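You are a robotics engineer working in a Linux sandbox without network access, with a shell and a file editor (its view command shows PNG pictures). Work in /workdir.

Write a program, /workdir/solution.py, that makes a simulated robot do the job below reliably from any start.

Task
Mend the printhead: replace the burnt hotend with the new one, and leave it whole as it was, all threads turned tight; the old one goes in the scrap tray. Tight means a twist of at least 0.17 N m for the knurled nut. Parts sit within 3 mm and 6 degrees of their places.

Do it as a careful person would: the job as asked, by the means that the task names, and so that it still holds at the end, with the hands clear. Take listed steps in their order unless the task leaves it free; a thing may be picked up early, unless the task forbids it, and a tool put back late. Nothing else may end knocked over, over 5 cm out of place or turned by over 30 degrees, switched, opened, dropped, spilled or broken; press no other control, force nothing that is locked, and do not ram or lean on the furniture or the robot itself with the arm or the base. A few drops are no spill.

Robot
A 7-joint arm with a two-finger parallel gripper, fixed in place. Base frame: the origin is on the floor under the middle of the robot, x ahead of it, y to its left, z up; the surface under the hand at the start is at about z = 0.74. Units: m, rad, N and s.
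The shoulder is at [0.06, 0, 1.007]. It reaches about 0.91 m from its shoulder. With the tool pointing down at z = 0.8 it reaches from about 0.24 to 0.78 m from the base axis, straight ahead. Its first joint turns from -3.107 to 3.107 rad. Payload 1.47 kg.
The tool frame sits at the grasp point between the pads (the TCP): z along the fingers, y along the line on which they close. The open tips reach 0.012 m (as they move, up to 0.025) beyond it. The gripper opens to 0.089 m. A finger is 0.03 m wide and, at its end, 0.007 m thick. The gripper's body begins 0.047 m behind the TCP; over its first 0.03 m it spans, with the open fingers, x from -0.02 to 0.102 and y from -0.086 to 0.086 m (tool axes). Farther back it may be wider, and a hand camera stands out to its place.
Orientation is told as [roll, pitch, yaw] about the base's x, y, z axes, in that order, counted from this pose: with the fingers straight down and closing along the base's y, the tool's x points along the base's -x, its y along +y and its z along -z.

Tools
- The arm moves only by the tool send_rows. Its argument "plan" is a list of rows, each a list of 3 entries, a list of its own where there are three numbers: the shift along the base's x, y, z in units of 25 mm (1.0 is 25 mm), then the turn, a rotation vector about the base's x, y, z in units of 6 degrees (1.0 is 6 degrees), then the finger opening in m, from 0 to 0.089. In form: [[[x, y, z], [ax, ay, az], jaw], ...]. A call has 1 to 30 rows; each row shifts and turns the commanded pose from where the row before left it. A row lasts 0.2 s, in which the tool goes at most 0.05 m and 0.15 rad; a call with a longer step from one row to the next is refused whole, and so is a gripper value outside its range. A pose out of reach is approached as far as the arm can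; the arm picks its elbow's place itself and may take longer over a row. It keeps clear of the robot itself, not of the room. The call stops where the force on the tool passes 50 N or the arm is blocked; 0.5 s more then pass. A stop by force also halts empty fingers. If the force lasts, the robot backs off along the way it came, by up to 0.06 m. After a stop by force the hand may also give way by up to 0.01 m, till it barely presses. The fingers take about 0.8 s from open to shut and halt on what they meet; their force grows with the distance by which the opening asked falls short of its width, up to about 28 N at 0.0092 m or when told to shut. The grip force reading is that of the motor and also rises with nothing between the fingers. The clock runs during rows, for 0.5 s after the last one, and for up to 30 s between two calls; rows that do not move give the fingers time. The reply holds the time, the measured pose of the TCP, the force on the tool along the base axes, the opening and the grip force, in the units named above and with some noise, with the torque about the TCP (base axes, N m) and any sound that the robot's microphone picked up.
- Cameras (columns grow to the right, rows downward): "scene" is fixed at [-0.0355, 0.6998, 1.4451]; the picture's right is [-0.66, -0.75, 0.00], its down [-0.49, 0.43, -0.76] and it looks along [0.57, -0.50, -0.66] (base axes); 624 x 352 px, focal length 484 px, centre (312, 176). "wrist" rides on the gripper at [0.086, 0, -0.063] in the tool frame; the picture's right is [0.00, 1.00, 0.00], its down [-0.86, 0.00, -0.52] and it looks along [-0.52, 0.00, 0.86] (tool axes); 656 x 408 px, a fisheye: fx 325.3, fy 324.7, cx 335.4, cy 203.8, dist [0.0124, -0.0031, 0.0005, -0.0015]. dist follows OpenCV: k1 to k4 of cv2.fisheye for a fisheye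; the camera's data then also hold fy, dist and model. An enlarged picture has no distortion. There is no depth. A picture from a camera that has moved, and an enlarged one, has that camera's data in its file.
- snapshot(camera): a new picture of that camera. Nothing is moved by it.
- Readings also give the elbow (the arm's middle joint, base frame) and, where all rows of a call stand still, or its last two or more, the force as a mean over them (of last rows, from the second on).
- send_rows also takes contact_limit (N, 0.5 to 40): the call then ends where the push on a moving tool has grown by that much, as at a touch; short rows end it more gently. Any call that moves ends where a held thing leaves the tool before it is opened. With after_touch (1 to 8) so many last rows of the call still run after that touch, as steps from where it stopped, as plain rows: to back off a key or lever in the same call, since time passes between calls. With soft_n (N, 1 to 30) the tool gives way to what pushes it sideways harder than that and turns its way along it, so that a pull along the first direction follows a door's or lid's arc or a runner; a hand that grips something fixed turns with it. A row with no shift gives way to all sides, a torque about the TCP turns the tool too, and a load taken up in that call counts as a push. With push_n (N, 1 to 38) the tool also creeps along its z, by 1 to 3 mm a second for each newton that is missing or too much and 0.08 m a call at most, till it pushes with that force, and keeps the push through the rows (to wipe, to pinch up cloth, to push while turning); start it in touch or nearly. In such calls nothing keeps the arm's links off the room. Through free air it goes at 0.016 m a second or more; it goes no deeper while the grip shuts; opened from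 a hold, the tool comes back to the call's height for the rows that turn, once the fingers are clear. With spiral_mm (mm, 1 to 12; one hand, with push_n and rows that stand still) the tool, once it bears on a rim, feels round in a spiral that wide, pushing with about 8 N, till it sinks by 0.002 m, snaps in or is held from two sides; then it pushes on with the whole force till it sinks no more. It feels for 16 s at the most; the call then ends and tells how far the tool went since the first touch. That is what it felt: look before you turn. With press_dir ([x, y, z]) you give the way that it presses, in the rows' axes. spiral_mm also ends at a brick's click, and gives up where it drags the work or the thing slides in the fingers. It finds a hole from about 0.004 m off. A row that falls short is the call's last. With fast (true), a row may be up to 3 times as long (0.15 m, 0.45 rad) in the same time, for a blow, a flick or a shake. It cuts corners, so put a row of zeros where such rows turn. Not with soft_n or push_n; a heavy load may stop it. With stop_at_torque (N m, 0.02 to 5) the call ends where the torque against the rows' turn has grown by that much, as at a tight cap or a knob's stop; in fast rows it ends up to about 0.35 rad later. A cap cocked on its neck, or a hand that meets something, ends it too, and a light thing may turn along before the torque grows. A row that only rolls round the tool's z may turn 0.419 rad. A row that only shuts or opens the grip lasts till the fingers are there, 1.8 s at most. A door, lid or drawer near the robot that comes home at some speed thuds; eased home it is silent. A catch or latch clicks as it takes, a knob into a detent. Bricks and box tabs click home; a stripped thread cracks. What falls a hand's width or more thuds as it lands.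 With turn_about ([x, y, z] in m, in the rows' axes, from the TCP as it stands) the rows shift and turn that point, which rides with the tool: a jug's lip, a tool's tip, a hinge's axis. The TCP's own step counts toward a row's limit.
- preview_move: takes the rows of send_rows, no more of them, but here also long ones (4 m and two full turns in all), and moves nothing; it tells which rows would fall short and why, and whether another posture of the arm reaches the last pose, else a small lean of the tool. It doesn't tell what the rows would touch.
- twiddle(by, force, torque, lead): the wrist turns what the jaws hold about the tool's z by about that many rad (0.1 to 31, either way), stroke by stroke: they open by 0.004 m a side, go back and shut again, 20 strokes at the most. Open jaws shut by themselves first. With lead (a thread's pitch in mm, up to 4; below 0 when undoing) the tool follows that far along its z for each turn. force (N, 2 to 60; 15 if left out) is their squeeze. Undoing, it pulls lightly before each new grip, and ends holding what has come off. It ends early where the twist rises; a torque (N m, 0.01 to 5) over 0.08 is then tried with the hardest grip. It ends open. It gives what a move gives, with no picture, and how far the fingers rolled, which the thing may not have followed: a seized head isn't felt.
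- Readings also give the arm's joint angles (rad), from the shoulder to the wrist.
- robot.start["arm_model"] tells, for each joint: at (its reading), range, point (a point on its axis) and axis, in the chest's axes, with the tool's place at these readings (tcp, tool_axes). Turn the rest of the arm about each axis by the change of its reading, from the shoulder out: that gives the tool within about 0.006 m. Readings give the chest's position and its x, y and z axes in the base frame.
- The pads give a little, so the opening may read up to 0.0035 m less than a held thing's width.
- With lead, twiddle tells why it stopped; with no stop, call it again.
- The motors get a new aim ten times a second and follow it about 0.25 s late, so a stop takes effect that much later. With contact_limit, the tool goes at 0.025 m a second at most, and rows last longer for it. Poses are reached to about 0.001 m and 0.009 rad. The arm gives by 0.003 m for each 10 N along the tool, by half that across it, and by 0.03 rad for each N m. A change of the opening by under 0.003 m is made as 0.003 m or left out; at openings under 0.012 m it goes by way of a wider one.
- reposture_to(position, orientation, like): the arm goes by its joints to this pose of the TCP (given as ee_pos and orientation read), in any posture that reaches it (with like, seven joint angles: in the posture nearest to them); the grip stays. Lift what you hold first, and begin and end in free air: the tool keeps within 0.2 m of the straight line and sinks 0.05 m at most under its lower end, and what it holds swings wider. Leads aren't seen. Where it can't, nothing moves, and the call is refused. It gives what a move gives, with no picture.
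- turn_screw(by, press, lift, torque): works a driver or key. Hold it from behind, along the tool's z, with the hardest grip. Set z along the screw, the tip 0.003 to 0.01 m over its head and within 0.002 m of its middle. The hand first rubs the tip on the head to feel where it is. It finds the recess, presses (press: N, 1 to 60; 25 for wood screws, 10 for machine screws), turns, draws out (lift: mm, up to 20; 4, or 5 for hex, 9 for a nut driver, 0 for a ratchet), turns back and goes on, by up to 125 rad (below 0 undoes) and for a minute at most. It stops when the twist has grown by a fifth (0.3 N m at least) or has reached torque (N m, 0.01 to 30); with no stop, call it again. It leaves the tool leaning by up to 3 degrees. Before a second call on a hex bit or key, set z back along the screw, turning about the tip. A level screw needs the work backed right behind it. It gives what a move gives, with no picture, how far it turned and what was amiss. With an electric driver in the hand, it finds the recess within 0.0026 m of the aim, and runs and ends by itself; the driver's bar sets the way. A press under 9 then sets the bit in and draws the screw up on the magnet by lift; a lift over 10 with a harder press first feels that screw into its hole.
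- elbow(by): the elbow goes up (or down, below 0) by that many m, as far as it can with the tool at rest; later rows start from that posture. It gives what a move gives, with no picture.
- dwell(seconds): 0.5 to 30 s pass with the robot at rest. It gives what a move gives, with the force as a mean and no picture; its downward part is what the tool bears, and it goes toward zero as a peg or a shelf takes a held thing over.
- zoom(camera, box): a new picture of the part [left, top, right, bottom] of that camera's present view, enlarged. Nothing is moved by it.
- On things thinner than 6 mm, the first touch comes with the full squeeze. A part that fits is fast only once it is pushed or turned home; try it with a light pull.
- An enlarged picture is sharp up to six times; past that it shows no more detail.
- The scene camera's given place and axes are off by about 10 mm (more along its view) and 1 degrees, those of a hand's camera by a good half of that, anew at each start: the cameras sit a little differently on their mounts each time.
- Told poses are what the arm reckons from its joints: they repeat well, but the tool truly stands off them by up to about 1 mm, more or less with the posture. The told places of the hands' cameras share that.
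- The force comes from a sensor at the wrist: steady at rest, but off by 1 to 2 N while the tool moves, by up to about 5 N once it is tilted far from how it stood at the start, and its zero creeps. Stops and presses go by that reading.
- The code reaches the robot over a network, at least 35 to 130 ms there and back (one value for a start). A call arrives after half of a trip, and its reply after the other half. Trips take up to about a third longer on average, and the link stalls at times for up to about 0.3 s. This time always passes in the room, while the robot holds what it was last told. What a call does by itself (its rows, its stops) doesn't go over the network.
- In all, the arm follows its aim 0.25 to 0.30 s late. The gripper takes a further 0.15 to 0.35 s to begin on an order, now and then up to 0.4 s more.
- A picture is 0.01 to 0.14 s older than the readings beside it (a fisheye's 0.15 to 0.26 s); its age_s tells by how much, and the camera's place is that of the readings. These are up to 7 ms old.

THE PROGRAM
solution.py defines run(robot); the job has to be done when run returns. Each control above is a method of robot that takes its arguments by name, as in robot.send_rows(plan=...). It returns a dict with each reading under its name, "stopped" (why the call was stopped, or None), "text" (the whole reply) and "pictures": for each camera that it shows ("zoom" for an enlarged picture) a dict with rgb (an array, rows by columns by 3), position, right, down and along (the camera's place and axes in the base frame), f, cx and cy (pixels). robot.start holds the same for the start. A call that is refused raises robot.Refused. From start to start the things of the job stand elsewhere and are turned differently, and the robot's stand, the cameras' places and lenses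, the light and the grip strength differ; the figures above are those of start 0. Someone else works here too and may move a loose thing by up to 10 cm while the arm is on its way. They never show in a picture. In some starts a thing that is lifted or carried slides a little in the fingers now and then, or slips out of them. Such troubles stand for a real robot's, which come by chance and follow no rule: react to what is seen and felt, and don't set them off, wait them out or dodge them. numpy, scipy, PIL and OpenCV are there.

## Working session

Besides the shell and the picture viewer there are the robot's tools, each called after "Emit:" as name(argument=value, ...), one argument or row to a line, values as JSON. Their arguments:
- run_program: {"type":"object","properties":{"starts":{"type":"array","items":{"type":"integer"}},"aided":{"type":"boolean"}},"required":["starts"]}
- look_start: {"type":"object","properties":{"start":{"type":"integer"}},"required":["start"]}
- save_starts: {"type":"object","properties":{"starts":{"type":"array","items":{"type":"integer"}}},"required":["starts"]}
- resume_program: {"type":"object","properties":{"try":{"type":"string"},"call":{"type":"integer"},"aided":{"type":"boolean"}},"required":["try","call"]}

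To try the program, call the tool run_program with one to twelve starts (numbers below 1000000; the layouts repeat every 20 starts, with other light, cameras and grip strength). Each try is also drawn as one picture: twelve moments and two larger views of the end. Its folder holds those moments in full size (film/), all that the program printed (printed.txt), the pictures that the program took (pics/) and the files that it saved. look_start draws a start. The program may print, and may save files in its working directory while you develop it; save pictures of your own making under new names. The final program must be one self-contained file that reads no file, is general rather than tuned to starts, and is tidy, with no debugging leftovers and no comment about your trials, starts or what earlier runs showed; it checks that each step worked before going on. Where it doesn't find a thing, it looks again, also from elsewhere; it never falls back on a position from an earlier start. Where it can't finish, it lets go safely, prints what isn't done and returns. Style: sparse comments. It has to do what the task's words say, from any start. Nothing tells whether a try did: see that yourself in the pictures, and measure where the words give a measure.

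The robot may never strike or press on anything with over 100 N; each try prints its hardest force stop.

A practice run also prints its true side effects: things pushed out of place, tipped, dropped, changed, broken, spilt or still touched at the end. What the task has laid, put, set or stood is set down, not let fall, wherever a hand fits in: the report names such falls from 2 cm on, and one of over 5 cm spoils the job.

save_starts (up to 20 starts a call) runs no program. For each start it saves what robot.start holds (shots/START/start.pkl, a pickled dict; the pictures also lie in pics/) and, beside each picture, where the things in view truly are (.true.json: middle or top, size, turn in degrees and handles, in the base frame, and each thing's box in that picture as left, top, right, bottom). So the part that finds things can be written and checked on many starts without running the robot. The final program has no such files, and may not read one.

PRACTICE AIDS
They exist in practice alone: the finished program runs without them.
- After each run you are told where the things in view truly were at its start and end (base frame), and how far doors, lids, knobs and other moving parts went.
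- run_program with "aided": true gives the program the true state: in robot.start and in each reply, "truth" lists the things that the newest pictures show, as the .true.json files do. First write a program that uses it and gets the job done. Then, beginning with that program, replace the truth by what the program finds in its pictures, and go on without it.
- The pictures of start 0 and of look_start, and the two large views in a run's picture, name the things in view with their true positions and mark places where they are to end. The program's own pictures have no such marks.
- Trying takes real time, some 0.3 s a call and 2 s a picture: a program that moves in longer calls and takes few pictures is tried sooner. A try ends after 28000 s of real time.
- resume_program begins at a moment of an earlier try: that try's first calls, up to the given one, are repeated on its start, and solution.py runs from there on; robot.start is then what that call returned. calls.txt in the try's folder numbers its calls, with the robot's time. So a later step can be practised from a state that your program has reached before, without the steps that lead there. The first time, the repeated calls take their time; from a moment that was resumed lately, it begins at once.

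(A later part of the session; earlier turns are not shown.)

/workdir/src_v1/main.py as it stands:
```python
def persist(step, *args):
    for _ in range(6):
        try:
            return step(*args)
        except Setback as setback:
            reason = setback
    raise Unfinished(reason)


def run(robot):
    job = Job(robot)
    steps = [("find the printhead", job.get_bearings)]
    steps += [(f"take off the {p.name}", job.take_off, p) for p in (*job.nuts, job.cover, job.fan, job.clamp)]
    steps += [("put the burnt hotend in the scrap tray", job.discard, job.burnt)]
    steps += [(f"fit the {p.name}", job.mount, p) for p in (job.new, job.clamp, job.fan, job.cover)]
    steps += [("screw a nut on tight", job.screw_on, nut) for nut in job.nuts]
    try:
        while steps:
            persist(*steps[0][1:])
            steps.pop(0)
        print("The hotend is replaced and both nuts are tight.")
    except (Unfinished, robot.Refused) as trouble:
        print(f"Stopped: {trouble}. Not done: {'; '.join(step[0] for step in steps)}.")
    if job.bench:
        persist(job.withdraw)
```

```bash
cd /workdir && cat src/job.py | head -330
```

```text
# The job

ON_STUD = (0.2 * MM, 0.2 * MM, 3 * MM, 0.003, 0.003, 0.001)
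IN_HAND = (4 * MM, 0.6 * MM, 3 * MM, 0.005, 0.06, 0.01)
NUT_IN_HAND = (0.2 * MM, 0.3 * MM, 3 * MM, 0.001, 0.001, 0.001)
SEATED = (3 * MM, 3 * MM, 3 * MM, 0.05, 0.05, 0.05)
SURE, CERTAIN = 0.5, 0.7
HOVER, ROOMY, THREAD, PITCH = 35 * MM, 15 * MM, 6.2 * MM, MM
SNUG, TIGHT, LEAST_TIGHT = 0.16, 0.28, 0.21
NUDGES = np.array([(0, 0, 0), (0, 0, 0), (0, 1, 0), (0, -1, 0), (1, 0, 0), (-1, 0, 0)]) * MM


class Job:
    def __init__(self, robot):
        self.robot, self.arm = robot, Arm(robot)
        self.nuts, self.cover, self.fan, self.clamp, self.burnt, self.new, self.tray = make_things()
        self.fixture = Thing("fixture", fixture_shape(), 1)
        self.things = [self.fixture, *self.nuts, self.cover, self.fan, self.clamp, self.burnt, self.new, self.tray]
        self.bench = self.held = self.grip = self.in_hand = None
        self.tried_places = []

    def persist(self, step, *args):
        """Begins a step again after a setback, with less liking for the grip that was used."""
        for _ in range(8):
            try:
                return step(*args)
            except (Setback, self.robot.Refused) as setback:
                reason = setback
                if self.grip:
                    self.grip.cost += 10
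        raise Unfinished(reason)

    def bodies(self, *but):
        return [(t.shape, t.pose) for t in self.things if t.pose and t is not self.held and t not in but]

    def load(self):
        return [(self.held.shape, self.arm.pose * self.in_hand)] if self.held else []

    def seat(self, thing):
        return self.fixture.pose * thing.seat

    def over(self, x, y, z, yaw):
        return self.fixture.pose * hand(x, y, z, yaw * DEG)

    # Moving

    def fits(self, tool, opening, heights, margin=4 * MM):
        """Whether the hand can stand there with that opening."""
        opening = round(opening, 3)
        return (self.arm.reaches(tool) and self.bench.headroom(heights, tool(finger_points(opening))) > 0.5 * MM
                and self.bench.headroom(heights, hand_points(tool, opening)) > margin)

    def travel(self, goal, opening=None):
        """Up, across and down to the goal, as low as the things on the way allow."""
        arm = self.arm
        if arm.askew > 0.8:
            arm.call("elbow", by=0.15)
            self.check_hold()
        if arm.askew > 1.5 and not leans_far(arm.aim):
            with suppress(self.robot.Refused):
                self.swing_to(self.over(0, -0.12, 0.32, -90))
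        widths = {round(w, 3) for w in (arm.width, opening or arm.width)}
        points = [finger_points(w) for w in widths]
        if self.held:
            points.append(self.in_hand(box_points(self.held.shape)))
        points, heights = np.concatenate(points), grow(self.bench.heights(self.bodies()), 6 * MM)
        way = [arm.aim] + arm.line(Pose((*goal.p[:2], arm.aim.p[2]), goal.R), 0.015)
        gaps = [self.bench.headroom(heights, np.r_[tool(points), hand_points(tool, max(widths))]) for tool in way]
        need = arm.aim.p[2] - np.array(gaps) + 8 * MM
        ramp = np.linspace(arm.aim.p[2], goal.p[2], len(way))
        if self.held:
            ramp[1:-1] = ramp.min()
        need = np.maximum(need, ramp)
        k = np.arange(len(way))
        need = (need - 0.012 * (np.abs(k[:, None] - k) - 1).clip(0)).max(1)
        went = need[0] < arm.aim.p[2] + MM or arm.lift(need[0] - arm.aim.p[2])
        arm.jaw = opening or arm.jaw
        went = went and arm.follow([tool.raised(z - tool.p[2]) for tool, z in zip(way, need)][1:], hold=1)
        if went and arm.aim.p[2] > goal.p[2] + MM:
            went = arm.move(goal, 0.01, hold=1, contact_limit=8)
        if np.linalg.norm(arm.pose.p - arm.aim.p) > 1.5 * MM:
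            arm.aim = arm.pose
        self.check_hold()
        if not went:
            raise Blocked(f"the arm was stopped on its way: {arm.stopped or 'out of reach'}")

    # Finding

    def look(self, point=None, radius=None):
        """A hand picture, enlarged about the point if one is given."""
        view = self.arm.snapshot() if point is None else self.arm.zoom(point, radius)
        view.blind += self.load()
        return view

    def find_printhead(self):
        shape = printhead_shape([*self.nuts, self.cover, self.clamp])
        places = grid(0.85, 6 * MM) + (0, 0, TABLE)
        places = places[np.abs(np.hypot(places[:, 0], places[:, 1]) - 0.55) < 0.3]

        def candidates(view):
            found = hunt(view, shape, places, np.arange(24) * 15 * DEG)[:1]
            # Of its two like sides, the nozzle's is the one toward the robot.
            return [(score, pose if pose.R[:, 1] @ pose.p > 0 else pose.turned(PI)) for score, pose in found]

        def lookouts():
            seen = [c for pic in self.robot.start["pictures"].values() for c in candidates(View(pic))]
            for _, pose in sorted(seen, key=lambda c: -c[0]):
                yield pose * hand(-0.02, -0.12, 0.29)
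            for angle in np.array((30, 60, 0, -30, -60, 90)) * DEG:
                yield at(yaw=angle) * hand(0.42, 0, TABLE + 0.33, -PI / 2)

        for tool in lookouts():
            try:
                self.swing_to(tool)
            except self.robot.Refused:
                continue
            for score, pose in candidates(self.arm.snapshot()):
                if score > 0.12:
                    self.fixture.pose = pose
                    return shape
        raise Unfinished("the printhead was not found")

    def swing_to(self, tool):
        """Goes to a high pose with the elbow up, which leaves the wrist free to turn."""
        arm = self.arm
        if arm.aim.p[2] < TABLE + 0.32:
            arm.lift(TABLE + 0.32 - arm.aim.p[2], 0.03)
        arm.call("reposture_to", position=tool.p.tolist(), orientation=[0, 0, float(heading(tool))],
                 like=[float(azimuth(tool.p)), 0, 0, 1.9, 0, 1.4, float(wrist_angle(tool))])
        arm.aim = tool
        arm.move(tool, hold=1)

    def get_bearings(self):
        """Finds the fixture, the hand camera's true place, the tray, the new hotend and the free mat."""
        arm, shape = self.arm, self.find_printhead()
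        surveys = []
        for x, yaw in ((0.08, 0), (-0.08, -180)):
            arm.move(self.over(x, -0.04, 0.27, yaw), 0.03, hold=2)
            surveys.append(arm.snapshot())
        arm.mount.cast = np.mean([view.mat_colour[:2] for view in surveys], 0) - MAT_CHROMA
        self.bench = Bench(self.fixture.pose, surveys, [(shape, self.fixture.pose)])
        views = []
        for x, y, yaw in ((0, 0, -180), (0, -0.02, -90), (0.03, -0.04, 0), (-0.02, 0.01, 0)):
            self.travel(self.over(x, y, 0.14, yaw))
            views.append(arm.zoom(self.fixture.pose((0, 0, 0.03)), 0.1))
        support, self.fixture.pose = fit_mount(views, shape, self.fixture.pose)
        if support < 0.7:
            raise Setback("the printhead could not be made out from close by")
        for part in (*self.nuts, self.cover, self.fan, self.clamp, self.burnt):
            part.pose = self.seat(part)
        places = self.bench.cells[::2, ::2][self.bench.relief(self.bodies())[::2, ::2] == 0]
        for thing in (self.tray, self.new):
            found = [f for view in surveys for f in hunt(view, thing.shape, places + thing.resting().p, thing.yaws)]
            thing.pose = max([(0.05, None), *found], key=lambda f: f[0])[1]
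            thing.last_seen = self.fixture.pose.p
        self.bench = Bench(self.fixture.pose, surveys, self.bodies())

    def sight(self, thing, guess, reach=10 * MM):
        """The thing's pose from a close picture, or None if it is not about there."""
        shape, others = thing.shape, self.bodies(thing)
        view = self.look(guess(shape.middle), max(0.07, shape.radius + 0.025))
        turns = (0,) if thing in self.nuts and abs(guess.R[2, 2]) > 0.9 else np.arange(-9, 10, 3) * DEG
        pose, _ = best_shift(view, shape, [guess.turned(a) for a in turns], grid(reach, 0.8 * MM), others)
        pose = slide([view], shape, pose, others)
        return pose if view.support(shape, pose, others) > SURE else None

    def best_grip(self, thing, pose):
        """The cheapest grip with room; only as a last resort may the hand brush the leaflet."""
        tiers = [(extra, self.bench.heights(self.bodies(thing), give), margin) for extra, give, margin in
                 ((0, 0, ROOMY), (20, 0, 4 * MM), (150, 4 * MM, 4 * MM), (250, 9 * MM, 4 * MM))]
        options = [(grip.cost + extra, grip, room) for grip in thing.grips if grip.suits(pose) for extra, *room in tiers]
        return next((grip for _, grip, room in sorted(options, key=lambda o: o[0])
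                     if self.fits(grip.tool(pose), grip.opening, *room)), None)

    def inspect(self, thing, guess):
        """Goes over the guessed place and looks. True if the thing is there."""
        thing.pose, grip = guess, self.best_grip(thing, guess)
        try:
            if grip:
                self.grip = grip
                self.travel(grip.tool(guess, HOVER), grip.opening)
            else:
                self.travel(self.lookout(guess.p, 0.13))
        finally:
            thing.lose(guess)
        thing.pose = self.sight(thing, guess)
        return thing.pose is not None

    def lookout(self, point, height, turn=0.0):
        """A pose from which the hand camera shows that point."""
        for back in sorted(np.arange(-0.1, 0.3, 0.02), key=abs):
            tool = at(*point[:2], 0, azimuth(point)) * hand(-back, 0, TABLE + height, turn - PI / 2)
            if self.arm.reaches(tool):
                break
        return tool.raised(max(0, 0.02 - self.bench.headroom(self.bench.leaflet + TABLE, hand_points(tool, 0.089))))

    def locate(self, thing):
        """Leaves the hand over the thing, its pose fresh. Looks further afield if it has gone."""
        if thing.pose and self.inspect(thing, thing.pose):
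            return
        tools = [self.lookout(thing.last_seen, 0.22)]
        tools += [self.over(x, y, 0.27, yaw) for x, y, yaw in ((0.08, -0.04, 0), (-0.08, -0.04, -180),
                                                               (0, -0.1, -90), (0.12, -0.1, -150), (-0.12, -0.1, -30))]
        tried, doubtful = [], []
        for tool in filter(self.arm.reaches, tools):
            self.travel(tool, 0.089)
            for place in self.leads(thing, self.look(), tried):
                with suppress(Blocked):
                    support, pose = self.recognise(thing, place)
                    if support < CERTAIN:
                        doubtful.append((support, pose))
                    elif self.inspect(thing, pose):
                        return
        support, pose = max([(0, None), *doubtful], key=lambda fit: fit[0])
        if support < SURE or not self.inspect(thing, pose):
            raise Setback(f"the {thing.name} was not found")

    def leads(self, thing, view, tried):
        """Places not yet tried that show the thing's colour or something new on the mat, the likeliest first."""
        bench, bodies = self.bench, self.bodies()
        tops = bench.cells + (bench.relief(bodies, STUD_LENGTH) + 8 * MM)[..., None] * Z
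        alike = view.silhouette([(t.shape, t.pose) for t in self.things if t.pose and t.name == thing.name])
        own = view.sample(view.colours[thing.shape.colour] * ~alike, view.project(tops))
        strange = bench.seen(view, bodies)[1] & (bench.bare | bench.clutter)
        clues = ndimage.gaussian_filter((own + strange) * (bench.leaflet == 0), thing.shape.radius / 2.5 / CELL)

        def distance(place):
            return np.linalg.norm((tops - place)[..., :2], axis=2)

        scores = (clues + 0.15) * np.exp(-distance(thing.last_seen) / 0.15) * (np.abs(distance(0) - 0.56) < 0.28)
        for _ in range(2):
            for place in tried:
                scores[distance(place) < 0.035] = 0
            tried.append(tops.reshape(-1, 3)[scores.argmax()])
            yield tried[-1]

    def recognise(self, thing, place):
        """The support and the pose of the thing, however it lies, from two pictures of that place."""
        views = []
        for turn in (-0.7, 0.7):
            self.travel(self.lookout(place, max(0.14, place[2] - TABLE + 0.11), turn))
            views.append(self.look(place, max(0.08, thing.shape.radius + 0.035)))
        support, pose = self.identify(views, thing, place)
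        for view in views:
            self.bench.update(view, self.bodies() + [(thing.shape, pose)] * int(support > SURE))
        return support, pose

    def identify(self, views, thing, place):
        bench, others = self.bench, self.bodies()
        floor = TABLE - grow(-bench.relief(others, STUD_LENGTH), 4 * MM)
        seats = [self.seat(thing).raised(THREAD * (thing in self.nuts))] if thing.seat else []
        return identify(views, thing, place, lambda pts: pts[..., 2] - bench.read(floor, pts), others, seats)

    # Taking hold

    def approach(self, thing):
        """Brings the open fingers round the thing."""
        arm = self.arm
        self.locate(thing)
        grip = self.best_grip(thing, thing.pose)
        if not grip:
            raise Setback(f"the fingers have no room at the {thing.name}")
        goal, self.grip = grip.tool(thing.pose), grip
        if np.abs(arm.aim.to(goal)[3:]).max() > 0.2 or abs(arm.jaw - grip.opening) > MM:
            self.travel(grip.tool(thing.pose, HOVER), grip.opening)
        arm.move(grip.tool(thing.pose, HOVER - 8 * MM))
        if not arm.move(goal, 5 * MM, hold=1, contact_limit=6):
            self.misgrip(thing, f"the fingers met something at the {thing.name}")
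        pose = self.sight(thing, thing.pose, 4 * MM)
        if not pose or np.linalg.norm(pose.p - thing.pose.p) > 2.5 * MM:
            raise Setback(f"the {thing.name} has moved")
        thing.pose = pose
        arm.settle(grip.tool(pose))

    def misgrip(self, thing, reason):
        """Backs away, so that the thing is looked at anew."""
        self.arm.set_jaw(self.grip.opening)
        self.arm.move(self.grip.tool(thing.pose, HOVER), 0.01)
        thing.lose(thing.pose)
        raise Setback(reason)

    def pick(self, thing):
        arm = self.arm
        self.approach(thing)
        arm.set_jaw(0)
        if abs(arm.width - self.grip.width) > 3 * MM:
            self.misgrip(thing, f"the {thing.name} was not gripped well")
        x, _, z = arm.pose.inv(thing.pose.p)
        self.held, self.in_hand = thing, Pose((x, self.grip.pose.inv.p[1], z), self.grip.pose.inv.R)
        arm.lift(6 * MM, 2 * MM)
        self.check_hold()

    def fetch(self, part):
        """Takes the part as its seat needs it, after laying it out anew as often as that takes."""
        for _ in range(7):
            if self.held:
                self.park()
            self.pick(part)
            if self.grip.use == "seat" and self.grip.squared(part.pose).tilt < 4 * DEG:
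                return
        raise Setback(f"the {part.name} could not be taken the right way up")

    def check_hold(self):
        thing = self.held
        if thing and ("left the tool" in self.arm.stopped or self.arm.width < self.grip.width - 4 * MM):
            self.held, self.tried_places = None, []
            thing.lose(self.arm.pose * self.in_hand)
            raise Setback(f"the {thing.name} slipped out of the fingers")

    def regard(self):
        """Measures how the held thing sits in the fingers."""
        shape, guess = self.held.shape, self.arm.pose * self.in_hand
        view = self.arm.zoom(guess(shape.middle), max(0.06, shape.radius + 0.015))
        tool, pivot = view.tool, at(z=18 * MM)
        tilts, shifts, spread = range(-12, 13, 3), grid(7 * MM, 0.7 * MM)[:, (0, 2, 1)], IN_HAND
        if self.held in self.nuts:
            # A nut is too small to tell its distance, so it is taken to slide straight down.
            tilts, shifts, spread = (0,), shifts[shifts[:, 0] == 0], NUT_IN_HAND
        poses = [tool * pivot * Pose(R=rot(y=a * DEG)) * pivot.inv * self.in_hand for a in tilts]
        pose, _ = best_shift(view, shape, poses, shifts @ tool.R.T, self.bodies())
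        pose = refine([view], shape, pose, spread, self.bodies(), tool.R)
        if view.support(shape, pose, self.bodies()) > SURE:
            self.in_hand = tool.inv * pose
        return view

    # Putting down

    def touch_down(self, goal, beyond, force=2.5):
        """Lowers the held thing till it bears on something; tells how far above the goal that was."""
        arm = self.arm
```

```bash
cd /workdir && cat src/job.py | tail -n +331; cat src/main.py
```

```text
        arm.lift(goal.p[2] - beyond - arm.pose.p[2], MM, contact_limit=force)
        self.check_hold()
        return arm.pose.p[2] - goal.p[2]

    def let_go(self, pose):
        self.arm.set_jaw(self.grip.opening)
        self.held.pose, self.held, self.tried_places = pose, None, []
        self.arm.lift(HOVER, hold=1)

    def lay(self, target):
        goal = target * self.in_hand.inv
        self.arm.move(goal.raised(5 * MM), 4 * MM, contact_limit=5)
        self.check_hold()
        if self.touch_down(goal, 8 * MM) > 4 * MM:
            raise Setback(f"something is in the way of the {self.held.name}")
        self.let_go(self.held.levelled(target) if self.grip.use == "turn" else target)

    def free_place(self):
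        """A pose on the bare mat at which the held thing can be left and taken up again."""
        thing, bench, home = self.held, self.bench, self.fixture.pose
        hands = [(finger_shape(round(t.grips[0].opening, 3)), t.grips[0].tool(t.pose))
                 for t in self.things if t.grips and t.pose and t is not thing]
        whole = [(t.shape, self.seat(t)) for t in (self.clamp, self.cover, *self.nuts)]
        room, heights = bench.room(self.bodies() + hands), bench.heights(self.bodies() + whole)
        cells = bench.cells[::4, ::4][room[::4, ::4] > 0.02]
        far = np.linalg.norm(cells - home.p, axis=1) + sum(
            np.linalg.norm((cells - place)[:, :2], axis=1) < 0.04 for place in self.tried_places)
        fingers = self.in_hand.inv(finger_points(round(self.grip.opening, 3)))
        footprint = np.r_[box_points(thing.shape)[::3], fingers[::7]]
        rest, options = thing.resting(self.grip.then), []
        for turn in np.array((0, 180, 90, -90, 45, -45, 135, -135)) * DEG:
            pose = at(yaw=home.yaw + turn) * rest
            gaps = bench.read(room, cells[:, None] + pose(footprint)).min(1)
            costs = far + 10 * (0.02 - gaps).clip(0) + 0.1 * (turn != 0)
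            options += [(costs[k], pose.shifted(cells[k])) for k in np.argsort(costs)[:300] if gaps[k] > 3 * MM]
        onward = [grip for grip in thing.grips if grip.use != "move" and grip.suits(rest)]
        for _, pose in sorted(options, key=lambda o: o[0]):
            if self.fits(pose * self.in_hand.inv, self.grip.opening, heights, ROOMY) and any(
                    self.fits(grip.tool(thing.levelled(pose)), grip.opening, heights, ROOMY) for grip in onward):
                return pose
        raise Unfinished(f"there is no room for the {thing.name}")

    def park(self):
        thing = self.held
        for _ in range(4):
            target = self.free_place()
            self.tried_places.append(target.p)
            self.travel((target * self.in_hand.inv).raised(0.03))
            self.regard()
            self.bench.update(self.look(), self.bodies())
            if self.bench.read(self.bench.room(self.bodies()), target(box_points(thing.shape))).min() > 0:
                return self.lay(target)
        raise Setback(f"no bare place was found for the {thing.name}")

    def scrap(self):
        """Lays the held hotend in the tray, as near to its middle as the arm reaches."""
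        tray, thing = self.tray, self.held
        self.locate(tray)
        heights = self.bench.heights(self.bodies())
        options = [(np.linalg.norm(shift) + 0.003 * abs(wrist_angle(pose * self.in_hand.inv)), pose)
                   for shift in grid(0.025, 0.005) for yaw in np.arange(24) * 15 * DEG
                   for pose in [tray.pose * at(*shift[:2], 4 * MM, yaw) * thing.resting()]]
        walls = grow(heights, 6 * MM)
        for _, target in sorted(options, key=lambda o: o[0]):
            goal = target * self.in_hand.inv
            if self.bench.headroom(walls, target(box_points(thing.shape))) > -MM and self.fits(
                    goal, self.grip.opening, walls - MM):
                self.travel(goal.raised(0.035))
                self.regard()
                seen = self.sight(tray, tray.pose)
                if not seen or np.linalg.norm(seen.p - tray.pose.p) > 6 * MM:
                    raise Setback("the scrap tray has moved")
                return self.lay(target)
        raise Unfinished("the scrap tray is out of reach")

    def put_in(self):
        """Lowers the held part into its seat, a nut onto the start of its thread, and lets go."""
        arm, thing = self.arm, self.held
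        heights = self.bench.heights(self.bodies())
        seats = thing.twins(self.seat(thing).raised(THREAD * (thing in self.nuts)))
        target = next((s for s in seats if self.fits(s * self.in_hand.inv, self.grip.opening, heights)), None)
        if not target:
            raise Setback(f"the {thing.name} cannot be put in as it is held")
        self.travel((target * self.in_hand.inv).raised(thing.entry + 8 * MM))
        for attempt in range(6):
            seat = self.as_seen(self.regard(), self.clamp if thing is self.fan else self.fixture) * target
            gap = (self.tuck_in if thing is self.fan else self.lower_in)(seat, attempt)
            if gap < 1.5 * MM:
                return self.let_go(target)
            arm.lift(thing.entry + 4 * MM - gap, 3 * MM)
            self.check_hold()
        raise Setback(f"the {thing.name} did not go in")

    def as_seen(self, view, base):
        """The small shift and turn by which this picture shows the base off its known pose."""
        others = self.bodies(base) + self.load()
        pose = slide([view], base.shape, base.pose, others)
        return pose * base.pose.inv if view.support(base.shape, pose, others) > SURE else Pose()

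    def lower_in(self, seat, attempt):
        """Straight down; tells how far above the seat the part came to rest."""
        arm, thing = self.arm, self.held
        goal = seat * self.in_hand.inv
        above = goal.shifted(seat.R @ NUDGES[attempt]).raised(thing.entry + 3 * MM)
        arm.move(above, 4 * MM)
        arm.settle(above)
        if self.touch_down(goal, 3 * MM, 4) > 1.5 * MM and thing is not self.new:
            arm.call("send_rows", plan=[[[0, 0, 0], [0, 0, 0], 0.0]] * 3, push_n=8, spiral_mm=2)
            self.check_hold()
        return arm.pose.p[2] - goal.p[2]

    def tuck_in(self, seat, attempt):
        """One corner first, against the two walls there, then level; tells the gap that is left."""
        arm, tool = self.arm, self.in_hand.inv
        corner = (seat * at(yaw=PI / 4 + attempt * PI / 2)).R[:, 0]
        tilted = Pose(seat.p, rot(*np.cross((0, 0, 5 * DEG), corner)) @ seat.R)
        start, goal = tilted.shifted(-2.2 * MM * corner) * tool, seat * tool
        arm.move(start.raised(self.held.entry + 4 * MM), 4 * MM)
        self.touch_down(start, MM)
        arm.move(arm.aim.shifted(4.4 * MM * corner), MM)
        arm.move(goal.shifted(2 * MM * corner).raised(MM), 0.7 * MM, contact_limit=12)
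        arm.move(goal.raised(arm.aim.p[2] - goal.p[2]), MM)
        return self.touch_down(goal, 3 * MM, 4)

    # Threads

    def nut_height(self, nut):
        """How far above its seat the nut is on its stud, or None if it is not there."""
        seat, others = self.seat(nut), self.bodies(nut)
        view = self.arm.zoom(seat((0, 0, 0.01)), 0.06)
        shifts = np.array([(x, y, z) for x, y, _ in grid(0.5 * MM, 0.5 * MM) for z in np.arange(-1, 13, 0.4) * MM])
        pose, _ = best_shift(view, nut.shape, [seat], shifts, others)
        pose = refine([view], nut.shape, pose, ON_STUD, others)
        if view.support(nut.shape, pose, others) > SURE:
            nut.pose = seat.raised(pose.p[2] - seat.p[2])
            return pose.p[2] - seat.p[2]
        return None

    def arc(self, nut):
        """The headings between which the hand has room to turn the nut, in the tightening direction."""
        heights, arcs = self.bench.heights(self.bodies(nut)), []
        for side in (-1, 1):
            yaws = azimuth(nut.pose.p) - PI - side * np.arange(2.5, 0.05, -0.1)
            tools = [hand(*self.seat(nut)(nut.grips[0].pose.p), yaw) for yaw in yaws]
            room = np.minimum.accumulate([self.bench.headroom(heights, hand_points(tool, 0.036)) for tool in tools])
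            free = yaws[room > min(0.03, room[8] - MM)]
            arcs.append((len(free) + room[len(free) - 1] if room[8] > 0.01 else 0, free.max(), free.min()))
        score, first, last = max(arcs)
        if not score:
            raise Unfinished("the hand has no room to turn a nut")
        return first, last

    def round_nut(self, nut, yaw):
        return hand(*nut.pose(nut.grips[0].pose.p), yaw)

    def on_stud(self, nut):
        if not nut.pose:
            self.locate(nut)
        if np.linalg.norm(nut.pose.p - self.seat(nut).p) > 0.01:
            return False
        self.grip = nut.grips[0]
        self.travel(self.grip.tool(self.seat(nut), HOVER), self.grip.opening)
        return self.nut_height(nut) is not None

    def stroke(self, nut, start, end, step, torque=None):
        """Grips the nut and turns it from one heading to the other. False if the torque was reached."""
        arm, way = self.arm, np.sign(start - end)
        goal = self.round_nut(nut, start)
        arm.set_jaw(self.grip.opening)
        arm.roll(wrap(heading(arm.aim) - start + way * 0.8) - way * 0.8)
        arm.settle(goal, 0.7 * MM)
        idle = arm.now["ft_torque"][2]
        arm.set_jaw(0)
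        if abs(arm.width - self.grip.width) > 2 * MM:
            arm.set_jaw(self.grip.opening)
            raise Setback("a nut is not on its stud")
        arm.lift(-way * 1.3 * MM)
        limit = {"stop_at_torque": max(0.1, torque + idle - arm.now["ft_torque"][2])} if torque else {}
        went = arm.roll(start - end, step, **limit)
        if not went and "torque" not in arm.stopped:
            arm.set_jaw(self.grip.opening)
            raise Setback(f"the hand could not turn a nut: {arm.stopped}")
        rise = (heading(arm.pose) - start + way * 0.8 + PI) % (2 * PI) - PI - way * 0.8
        height = np.clip(nut.pose.p[2] - self.seat(nut).p[2] + rise / (2 * PI) * PITCH, 0, THREAD)
        nut.pose = self.seat(nut).raised(height)
        return went

    def step_round(self, nut, yaw):
        goal = self.round_nut(nut, yaw)
        self.travel(goal.raised(0.02), self.grip.opening)
        if not self.arm.move(goal, 4 * MM, contact_limit=6):
            raise Setback("the fingers met something at a nut")

    def unscrew(self, nut):
        """Ends with the nut in the fingers."""
        arm, (first, last) = self.arm, self.arc(nut)
        self.step_round(nut, last)
        for count in range(1, 60):
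            self.stroke(nut, last, first, 0.4)
            if nut.pose.p[2] - self.seat(nut).p[2] > THREAD - 1.5 * MM:
                self.held, self.in_hand = nut, arm.pose.inv * nut.pose.raised(MM)
                if arm.lift(4 * MM, MM, contact_limit=4):
                    self.in_hand = self.grip.pose.inv
                    return self.check_hold()
                self.held = None
            if count % 6 == 0:
                arm.set_jaw(self.grip.opening)
                self.nut_height(nut)
        arm.set_jaw(self.grip.opening)
        raise Setback("a nut did not come off")

    def tighten(self, nut):
        arm, (first, last) = self.arm, self.arc(nut)
        self.step_round(nut, first)
        torque = TIGHT
        for count in range(1, 60):
            near = nut.pose.p[2] - self.seat(nut).p[2] < 1.2 * MM
            free = self.stroke(nut, first, last, 0.12 if near else 0.4, SNUG)
            tight = not free and not self.stroke(nut, first, first - 0.7, 0.03, torque)
            if near and not free:
                # A weak grip may slip below the torque asked for.
                torque = max(LEAST_TIGHT, torque - 0.02)
            if tight or count % 6 == 0:
                arm.set_jaw(self.grip.opening)
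                height = self.nut_height(nut)
                if tight and height is not None and height < 1.5 * MM:
                    return
                if tight:
                    raise Setback("a nut jams before it is home")
        arm.set_jaw(self.grip.opening)
        raise Setback("a nut did not get tight")

    # Steps; each can be begun again after a setback

    def take_off(self, part):
        if not self.held:
            if part in self.nuts and self.on_stud(part):
                self.unscrew(part)
            else:
                self.pick(part)
        self.park()

    def discard(self, part):
        if not self.held:
            self.locate(part)
            if self.in_tray(part):
                return
            self.pick(part)
        self.scrap()
        self.locate(part)
        if not self.in_tray(part):
            raise Setback(f"the {part.name} is not in the tray")

    def in_tray(self, thing):
        return self.tray.pose and (np.abs(self.tray.pose.inv(thing.pose.p)[:2]) < (0.05, 0.04)).all()

    def mount(self, part):
        self.fetch(part)
        self.put_in()
        view, others = self.look(part.pose(part.shape.middle), 0.07), self.bodies(part)
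        pose, _ = best_shift(view, part.shape, [part.pose], grid(1.5 * MM, 0.5 * MM), others)
        pose = refine([view], part.shape, pose, SEATED, others)
        miss = part.pose.to(pose)
        if (view.support(part.shape, pose, others) < SURE or np.linalg.norm(miss[:3]) > 2.5 * MM
                or np.linalg.norm(miss[3:]) > 5 * DEG):
            raise Setback(f"the {part.name} does not sit right")

    def screw_on(self, nut):
        if self.held or not self.on_stud(nut):
            self.fetch(nut)
            self.put_in()
            if self.nut_height(nut) is None:
                raise Setback("a nut did not stay on its stud")
        self.tighten(nut)

    def withdraw(self):
        """Sets down whatever is held and takes the hand away."""
        arm = self.arm
        with suppress(Setback, Unfinished):
            if self.held:
                self.park()
        if self.held:
            arm.lift(TABLE - arm.aim.p[2], 3 * MM, contact_limit=3)
        if self.grip:
            arm.set_jaw(max(arm.jaw, self.grip.opening))
        arm.lift(max(0.0, TABLE + 0.22 - arm.aim.p[2]), 0.015)
def run(robot):
    job = Job(robot)
    steps = [("find the printhead", job.get_bearings)]
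    steps += [(f"take off the {p.name}", job.take_off, p) for p in (*job.nuts, job.cover, job.fan, job.clamp)]
    steps += [("put the burnt hotend in the scrap tray", job.discard, job.burnt)]
    steps += [(f"fit the {p.name}", job.mount, p) for p in (job.new, job.clamp, job.fan, job.cover)]
    steps += [("screw a nut on tight", job.screw_on, nut) for nut in job.nuts]
    try:
        while steps:
            job.persist(*steps[0][1:])
            steps.pop(0)
        print("The hotend is replaced and both nuts are tight.")
    except Unfinished as trouble:
        print(f"Stopped: {trouble}. Not done: {'; '.join(step[0] for step in steps)}.")
    with suppress(robot.Refused):
        job.withdraw()
```

```bash
cd /workdir && cat src/vision.py
```

```text
# Pictures

BINS = 12
UNMOVED = np.zeros((1, 3))
LYING = (3 * MM, 3 * MM, 0.2 * MM, 0.003, 0.003, 0.08)
ANYHOW = (4 * MM, 4 * MM, 4 * MM, 0.15, 0.15, 0.15)
MAT_CHROMA = np.array([-0.19, 0.25])


def rise(x, edge, width):
    return np.clip((x - edge) / width + 0.5, 0, 1)


def told_pose(pic):
    return Pose(pic["position"], np.array([pic["right"], pic["down"], pic["along"]]).T)


class Mount:
    """The hand camera: its pose in the tool's axes and its colour cast."""

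    def __init__(self, pic, tool):
        self.told = tool.inv * told_pose(pic)
        self.pose, self.cast = self.told, None


class View:
    """One picture. A hand picture is placed by the tool's pose and the camera's mount on it."""

    def __init__(self, pic, mount=None, tcp=None, opening=0.0):
        self.pic, self.mount, self.blind = pic, mount, []
        self.rgb = np.ascontiguousarray(pic["rgb"]).astype(np.uint8)
        self.h, self.w = self.rgb.shape[:2]
        if mount:
            self.tool = Pose(tcp, rot(*rotvec(told_pose(pic).R @ mount.told.R.T)))
            self.blind = [(finger_shape(round(opening, 3)), self.tool)]

    @property
    def camera(self):
        return self.tool * self.mount.pose if self.mount else told_pose(self.pic)

    @cached_property
    def halved(self):
        rgb = cv2.resize(self.rgb, None, fx=0.5, fy=0.5, interpolation=cv2.INTER_AREA)
        view = View({**self.pic, "rgb": rgb, **{k: self.pic[k] / 2 for k in ("f", "fy", "cx", "cy") if k in self.pic}})
        view.mount, view.tool, view.blind = self.mount, self.tool, self.blind
        return view

    @cached_property
    def tone(self):
        return cv2.GaussianBlur(np.log(self.rgb.astype(np.float32) + 30), (0, 0), 0.9)

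    @cached_property
    def oriented(self):
        """Edge strength for each of BINS directions, spread over a few pixels."""
        smooth = cv2.GaussianBlur(np.log(cv2.medianBlur(self.rgb, 3).astype(np.float32) + 30), (0, 0), 0.9)
        gx, gy = (cv2.Sobel(smooth, cv2.CV_32F, *d) / 8 for d in ((1, 0), (0, 1)))
        xx, xy, yy = (gx * gx).sum(2), (gx * gy).sum(2), (gy * gy).sum(2)
        maps = []
        for a in np.arange(BINS) * PI / BINS:
            across = (xx * np.cos(a) ** 2 + xy * np.sin(2 * a) + yy * np.sin(a) ** 2).clip(0)
            g = (np.sqrt(across) - 1.5 * np.sqrt((xx + yy - across).clip(0))).clip(0).astype(np.float32)
            g = cv2.GaussianBlur(cv2.dilate(g / (g + 0.06), np.ones((3, 3))), (0, 0), 1.2)
            maps.append(np.round(g * 255).astype(np.uint8))
        return np.array(maps)

    @cached_property
    def chroma(self):
        """Log red and log blue over green, and the log of green."""
        c = np.log(cv2.GaussianBlur(cv2.medianBlur(self.rgb, 3), (0, 0), 0.8).astype(np.float32) + 10)
        return c[..., 0] - c[..., 1], c[..., 2] - c[..., 1], c[..., 1]

    @cached_property
    def mat_colour(self):
        """The mat is the bluest large area."""
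        a, b, light = self.chroma
        blue = np.where((a + b < 0.4) & (light > 3.5), b - a, -9)
        mat = blue > np.percentile(blue, 97) - 0.12
        return np.array([np.median(c[mat]) for c in (a, b, light)])

    @cached_property
    def colours(self):
        cast = self.mount.cast if self.mount else None
        if cast is None:
            cast = self.mat_colour[:2] - MAT_CHROMA
        a, b, light = self.chroma[0] - float(cast[0]), self.chroma[1] - float(cast[1]), self.chroma[2]
        blue, red = rise(b - a, 0.72, 0.2), rise(a, 0.5, 0.2) * rise(b, -0.45, 0.2) * rise(-b, -0.3, 0.2)
        mat = rise(b - a, 0.25, 0.1) * (1 - blue) * rise(-np.abs(a + b - 0.06), -0.2, 0.1)
        dim = np.median(light[mat > 0.5]) if (mat > 0.5).mean() > 0.02 else 4.7
        purple, brass = rise(np.minimum(a, b), 0.16, 0.16), rise(np.minimum(a + 0.3, -b), 0.3, 0.25)
        return {"mat": mat, "other": 1 - mat, "blue": blue, "red": red, "not red": 1 - red,
                "purple": purple, "brass": brass, "vivid": np.maximum(purple, brass),
                "pale": rise(-np.hypot(a, b), -0.2, 0.1) * rise(light, dim - 0.3, 0.4),
                "dark": rise(-light, 0.5 - dim, 0.5) * (1 - blue)}

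    def project(self, pts, camera=None):
        c = (camera or self.camera).inv(pts)
        pic, z = self.pic, np.maximum(c[..., 2], 1e-6)
        x, y = c[..., 0] / z, c[..., 1] / z
        if pic.get("model") == "fisheye":
            r = np.maximum(np.sqrt(x * x + y * y), 1e-9)
            t = np.arctan(r)
            k = t * np.polyval([*pic["dist"][::-1], 1], t * t) / r
            x, y = x * k, y * k
        return np.stack([pic["cx"] + pic["f"] * x, pic["cy"] + pic.get("fy", pic["f"]) * y], -1) - 0.5

    def inside(self, px, margin=2):
        x, y = px[..., 0], px[..., 1]
        return (x >= margin) & (y >= margin) & (x < self.w - 1 - margin) & (y < self.h - 1 - margin)

    def sample(self, image, px, *layer):
        x, y = (np.round(px[..., k].clip(0, n - 1)).astype(int) for k, n in enumerate((self.w, self.h)))
        return image[(*layer, y, x)] * self.inside(px)

    def scale(self, point):
        """Pixels per metre at that point."""
        return self.pic["f"] / np.linalg.norm(point - self.camera.p)

    def silhouette(self, bodies):
        mask = np.zeros((self.h, self.w), np.uint8)
        for shape, pose in [*bodies, *self.blind]:
            for pts in shape.hulls:
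                px = self.project(pose(pts)).clip(-3000, 3000)
                cv2.fillConvexPoly(mask, cv2.convexHull(px.round().astype(np.int32)), 1)
        return cv2.dilate(mask, np.ones((7, 7))) > 0

    def visible_edges(self, shape, pose, others=()):
        """Points (in the shape's axes), their pixels and the edges' normals in the picture."""
        eye = self.camera.p
        local, tangents = shape.edges(pose.inv(eye))
        pts = pose(local)
        px = self.project(pts)
        along = self.project(pts + tangents @ pose.R.T * 0.1 * MM) - px
        length = np.linalg.norm(along, axis=1)
        ok = self.inside(px, 4) & (length > 0.03 * MM * self.scale(pose.p))
        ok[ok] = ~hidden(pts[ok], eye, [(shape, pose), *others, *self.blind])
        return local[ok], px[ok], along[ok][:, ::-1] * (1, -1) / length[ok, None]

    def nearest_edges(self, px, normals, reach):
        """Offsets along the normals to the likeliest edges, and how clear those are."""
        steps = np.arange(-np.ceil(reach) - 1, np.ceil(reach) + 1.1, 0.5)
        line = px[:, None] + steps[None, :, None] * normals[:, None]
        side = normals[:, None, ::-1] * (1, -1)
        profile = sum(cv2.remap(self.tone, (line + k * side).astype(np.float32), None, cv2.INTER_LINEAR,
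                                borderMode=cv2.BORDER_REPLICATE) for k in (-1.5, 0, 1.5)) / 3
        g = np.linalg.norm(profile[:, 2:] - profile[:, :-2], axis=2)
        left, mid, right, steps = g[:, :-2], g[:, 1:-1], g[:, 2:], steps[2:-2]
        clear = np.where((mid >= left) & (mid > right) & (mid > 0.012), mid / (mid + 0.04), 0)
        best = (clear * np.exp(-(steps / reach) ** 2)).argmax(1)
        i = np.arange(len(px)), best
        bend = np.minimum(left[i] - 2 * mid[i] + right[i], -1e-9)
        return steps[best] + 0.25 * ((left[i] - right[i]) / bend).clip(-1, 1), clear[i]

    def match(self, shape, pose, others, reach):
        local, px, normals = self.visible_edges(shape, pose, others)
        if len(local) < 20:
            return None
        return (local, normals, *self.nearest_edges(px, normals, reach))

    def hits(self, shape, pose, others=()):
        """Which of the expected edge points the picture shows."""
        m = self.match(shape, pose, others, 4.0)
        near = max(1.3, 0.35 * MM * self.scale(pose.p))
        return (np.abs(m[2]) < near) & (m[3] > 0.25) if m else np.zeros(1, bool)

    def support(self, shape, pose, others=()):
        return self.hits(shape, pose, others).mean()

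    def edge_score(self, shape, pose, shifts, others=()):
        """How well the edges fit under each of the shifts."""
        local, _, normals = self.visible_edges(shape, pose, others)
        if len(local) < 20:
            return np.zeros(len(shifts))
        thin = slice(None, None, max(1, len(local) // 200))
        bins = np.round(np.arctan2(normals[thin, 1], normals[thin, 0]) / PI * BINS).astype(int) % BINS
        return self.sample(self.oriented, self.project(pose(local[thin]) + shifts[:, None]), bins).mean(1) / 255

    def share(self, shape, pose, colour, shifts=UNMOVED):
        return self.sample(self.colours[colour], self.project(pose(shape.spots[colour]) + shifts[:, None])).mean(1)

    def colour_score(self, shape, pose, shifts=UNMOVED):
        """How well the colours fit under each of the shifts; the first colour counts most."""
        score, floor = 1.0, 0.1
        for colour in shape.spots:
            score, floor = score * (floor + (1 - floor) * self.share(shape, pose, colour, shifts)), 0.3
        return score


# Fitting

def jacobian(pixels, normals, count):
    base = pixels(np.zeros(count))
    return np.stack([((pixels(d) - base) * normals).sum(1) / 1e-5 for d in np.eye(count) * 1e-5], 1)


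def solve(rows, reach, prior, drift):
    """A robust step for the parameters, which a prior of that spread draws back from their drift."""
    J, offsets, clear = (np.concatenate(c) for c in zip(*rows))
    step = np.zeros(len(prior))
    for k in range(5):
        miss = (offsets - J @ step) / (reach * (1.5 if k == 0 else 0.6))
        w = 0.2 * clear / (1 + miss ** 2) ** 2 / max(1.0, reach / 2) ** 2
        step = np.linalg.solve(J.T @ (J * w[:, None]) + np.diag(prior ** -2.0),
                               J.T @ (w * offsets) - drift / prior ** 2)
    return step


def refine(views, shape, pose, spread, others=(), axes=np.eye(3)):
    """Fits the pose to the edges; spread is the prior for three shifts and three turns in those axes."""
    basis, drift = np.kron(np.eye(2), axes), np.zeros(6)
    for k in range(7):
        reach, rows = max(2.0, 1.2 * MM * views[0].scale(pose.p) * 0.7 ** k), []
        for view in views:
            m = view.match(shape, pose, others, reach)
            if m:
                rows.append((jacobian(lambda d: view.project(pose.moved(basis @ d)(m[0])), m[1], 6), m[2], m[3]))
        if not rows:
            break
        step = solve(rows, reach, np.array(spread), drift)
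        pose, drift = pose.moved(basis @ step), drift + step
    return pose


def slide(views, shape, pose, others):
    """Fits the pose without changing its height or tilt."""
    return pose.moved(pose.to(refine(views, shape, pose, LYING, others)) * (1, 1, 0, 0, 0, 1))


def best_shift(view, shape, poses, shifts, others=()):
    """The best of the poses under the best of the shifts, and its edge score."""
    scores = np.array([view.edge_score(shape, pose, shifts, others) for pose in poses])
    i, j = np.unravel_index(scores.argmax(), scores.shape)
    return poses[i].shifted(shifts[j]), scores[i, j]


def hunt(view, shape, places, yaws):
    """The likeliest upright poses at those places as (score, pose), the best first."""
    pts, near = shape.spots[shape.colour], cv2.dilate(view.colours[shape.colour], np.ones((9, 9)))
    reach = np.linalg.norm(pts[:, :2], axis=1).min()
    probes = level(circle(reach, n=6), pts[:, 2].mean())
    places = places[view.sample(near, view.project(places[:, None] + probes)).max(1) > 0.4]
    if not len(places):
        return []
    scores = np.array([view.colour_score(shape, at(yaw=yaw), places) for yaw in yaws])
    gap = yaws[1] - yaws[0] if len(yaws) > 1 else 0.0
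    found = []
    for _ in range(10):
        i, j = np.unravel_index(scores.argmax(), scores.shape)
        if scores[i, j] < 0.12:
            break
        poses = [at(*places[j], yaws[i] + turn) for turn in np.unique(np.linspace(-gap, gap, 7))]
        pose, edges = best_shift(view, shape, poses, grid(9 * MM, 1.5 * MM))
        found.append((view.colour_score(shape, pose)[0] * edges, pose))
        scores[np.ix_(np.abs(wrap(yaws - yaws[i])) <= 1.5 * gap,
                      np.linalg.norm(places - places[j], axis=1) < 14 * MM)] = 0
    return sorted(found, key=lambda f: -f[0])


def identify(views, thing, place, clearance, others, seats):
    """The support and the pose of the thing about that place, whichever way it lies.

    clearance tells how far points are above what lies under them.
    """
    shape, coarse = thing.shape, [view.halved for view in views]

    def best(turns, centre, shifts):
        found = []
        for R in turns:
            pose = Pose(centre - R @ shape.middle, R)
            offsets = shifts - np.outer(clearance(pose(shape.outside) + shifts[:, None]).min(1), Z)
            colours = np.max([view.colour_score(shape, pose, offsets) for view in coarse], 0)
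            scores = sum(view.edge_score(shape, pose, offsets) for view in coarse) * colours ** 0.25
            found.append((scores.max(), pose.shifted(offsets[scores.argmax()])))
        return [pose for _, pose in sorted(found, key=lambda f: -f[0])[:2]]

    def best_fit(poses, fit):
        for pose in poses:
            pose = refine(views, shape, pose, ANYHOW, others)
            for pose, bonus in ((pose, 0), (slide(views, shape, thing.levelled(pose), others), 0.07)):
                if np.mean(clearance(pose(shape.outside)) < -5 * MM) < 0.12:
                    hits = np.concatenate([view.hits(shape, pose, others) for view in views])
                    fit = max(fit, ((hits + bonus - 0.5).sum(), hits.mean(), pose), key=lambda f: f[0])
        return fit

    tips = [np.zeros(3)] + [(*xy, 0) for angle, n in ((9, 6), (18, 12), (27, 12)) for xy in circle(angle * DEG, n=n)]
    starts = list(seats)
    for up in thing.ups:
        yaws = np.arange(0, 2 * PI / (len(thing.symmetries) if up[2] else 1), 10 * DEG)
        turns = [rot(z=yaw) @ righting(up) for yaw in yaws]
        for pose in best(turns, place, grid(30 * MM, 2.5 * MM)):
            turns = [rot(*tip) @ rot(z=yaw * DEG) @ pose.R for tip in tips for yaw in (-5, 0, 5)]
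            starts += best(turns, pose(shape.middle), grid(9 * MM, 1.5 * MM))
    fit = best_fit([refine(coarse, shape, pose, ANYHOW, others) for pose in starts], (0, 0, None))
    _, support, pose = best_fit([fit[2] * alias for alias in thing.aliases if fit[2]], fit)
    if pose and max(view.share(shape, pose, shape.colour)[0] for view in coarse) < 0.2:
        support *= 0.8
    return support, pose


def calibrate(views, shape, pose):
    """Fits the camera's mount and the pose of a fixed shape that all the views show."""
    mount, drift = views[0].mount, np.zeros(12)
    prior = np.array([0.02, 0.02, 0.0002, 0.0005, 0.0005, 0.1, 0.01, 0.01, 0.01, 0.02, 0.02, 0.02])
    for k in range(12):
        reach, rows = max(2.0, 2.5 * MM * views[0].scale(pose.p) * 0.75 ** k), []
        for view in views:
            m = view.match(shape, pose, (), reach)
            if m:
                def pixels(d):
                    return view.project(pose.moved(d[:6])(m[0]), view.tool * mount.pose.moved(d[6:]))
                rows.append((jacobian(pixels, m[1], 12), m[2], m[3]))
        if not rows:
            break
        step = solve(rows, reach, prior, drift)
        pose, mount.pose, drift = pose.moved(step[:6]), mount.pose.moved(step[6:]), drift + step
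    return pose


def fit_mount(views, shape, rough):
    """Calibrates the views' mount, starting from the likeliest heights; gives the support and the shape's pose."""
    mount, starts, fits = views[0].mount, [], []
    poses = [rough.turned(a * DEG) for a in (-3, 0, 3)]
    # Each view places the shape off by the mount's error, which turns with the tool.
    A = np.concatenate([np.c_[np.eye(2), -view.tool.R[:2, :2]] for view in views])
    for dz in np.arange(-21, 22, 3) * MM:
        mount.pose = mount.told.shifted((0, 0, dz))
        seen, scores = zip(*(best_shift(view, shape, poses, grid(30 * MM, 1.5 * MM)) for view in views))
        x = np.linalg.lstsq(A, np.concatenate([pose.p[:2] for pose in seen]), rcond=None)[0]
        yaw = rough.yaw + np.median([wrap(pose.yaw - rough.yaw) for pose in seen])
        starts.append((sum(scores), at(*x[:2], TABLE, yaw), mount.told.shifted((*x[2:], dz))))
    for _, pose, mount.pose in sorted(starts, key=lambda s: -s[0])[:3]:
        for turn in (0, PI, PI):
            pose = calibrate(views, shape, pose.turned(turn))
            fits.append((np.mean([view.support(shape, pose) for view in views]), pose, mount.pose))
    support, pose, mount.pose = max(fits, key=lambda fit: fit[0])
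    return support, at(*pose.p[:2], TABLE, pose.yaw)
```

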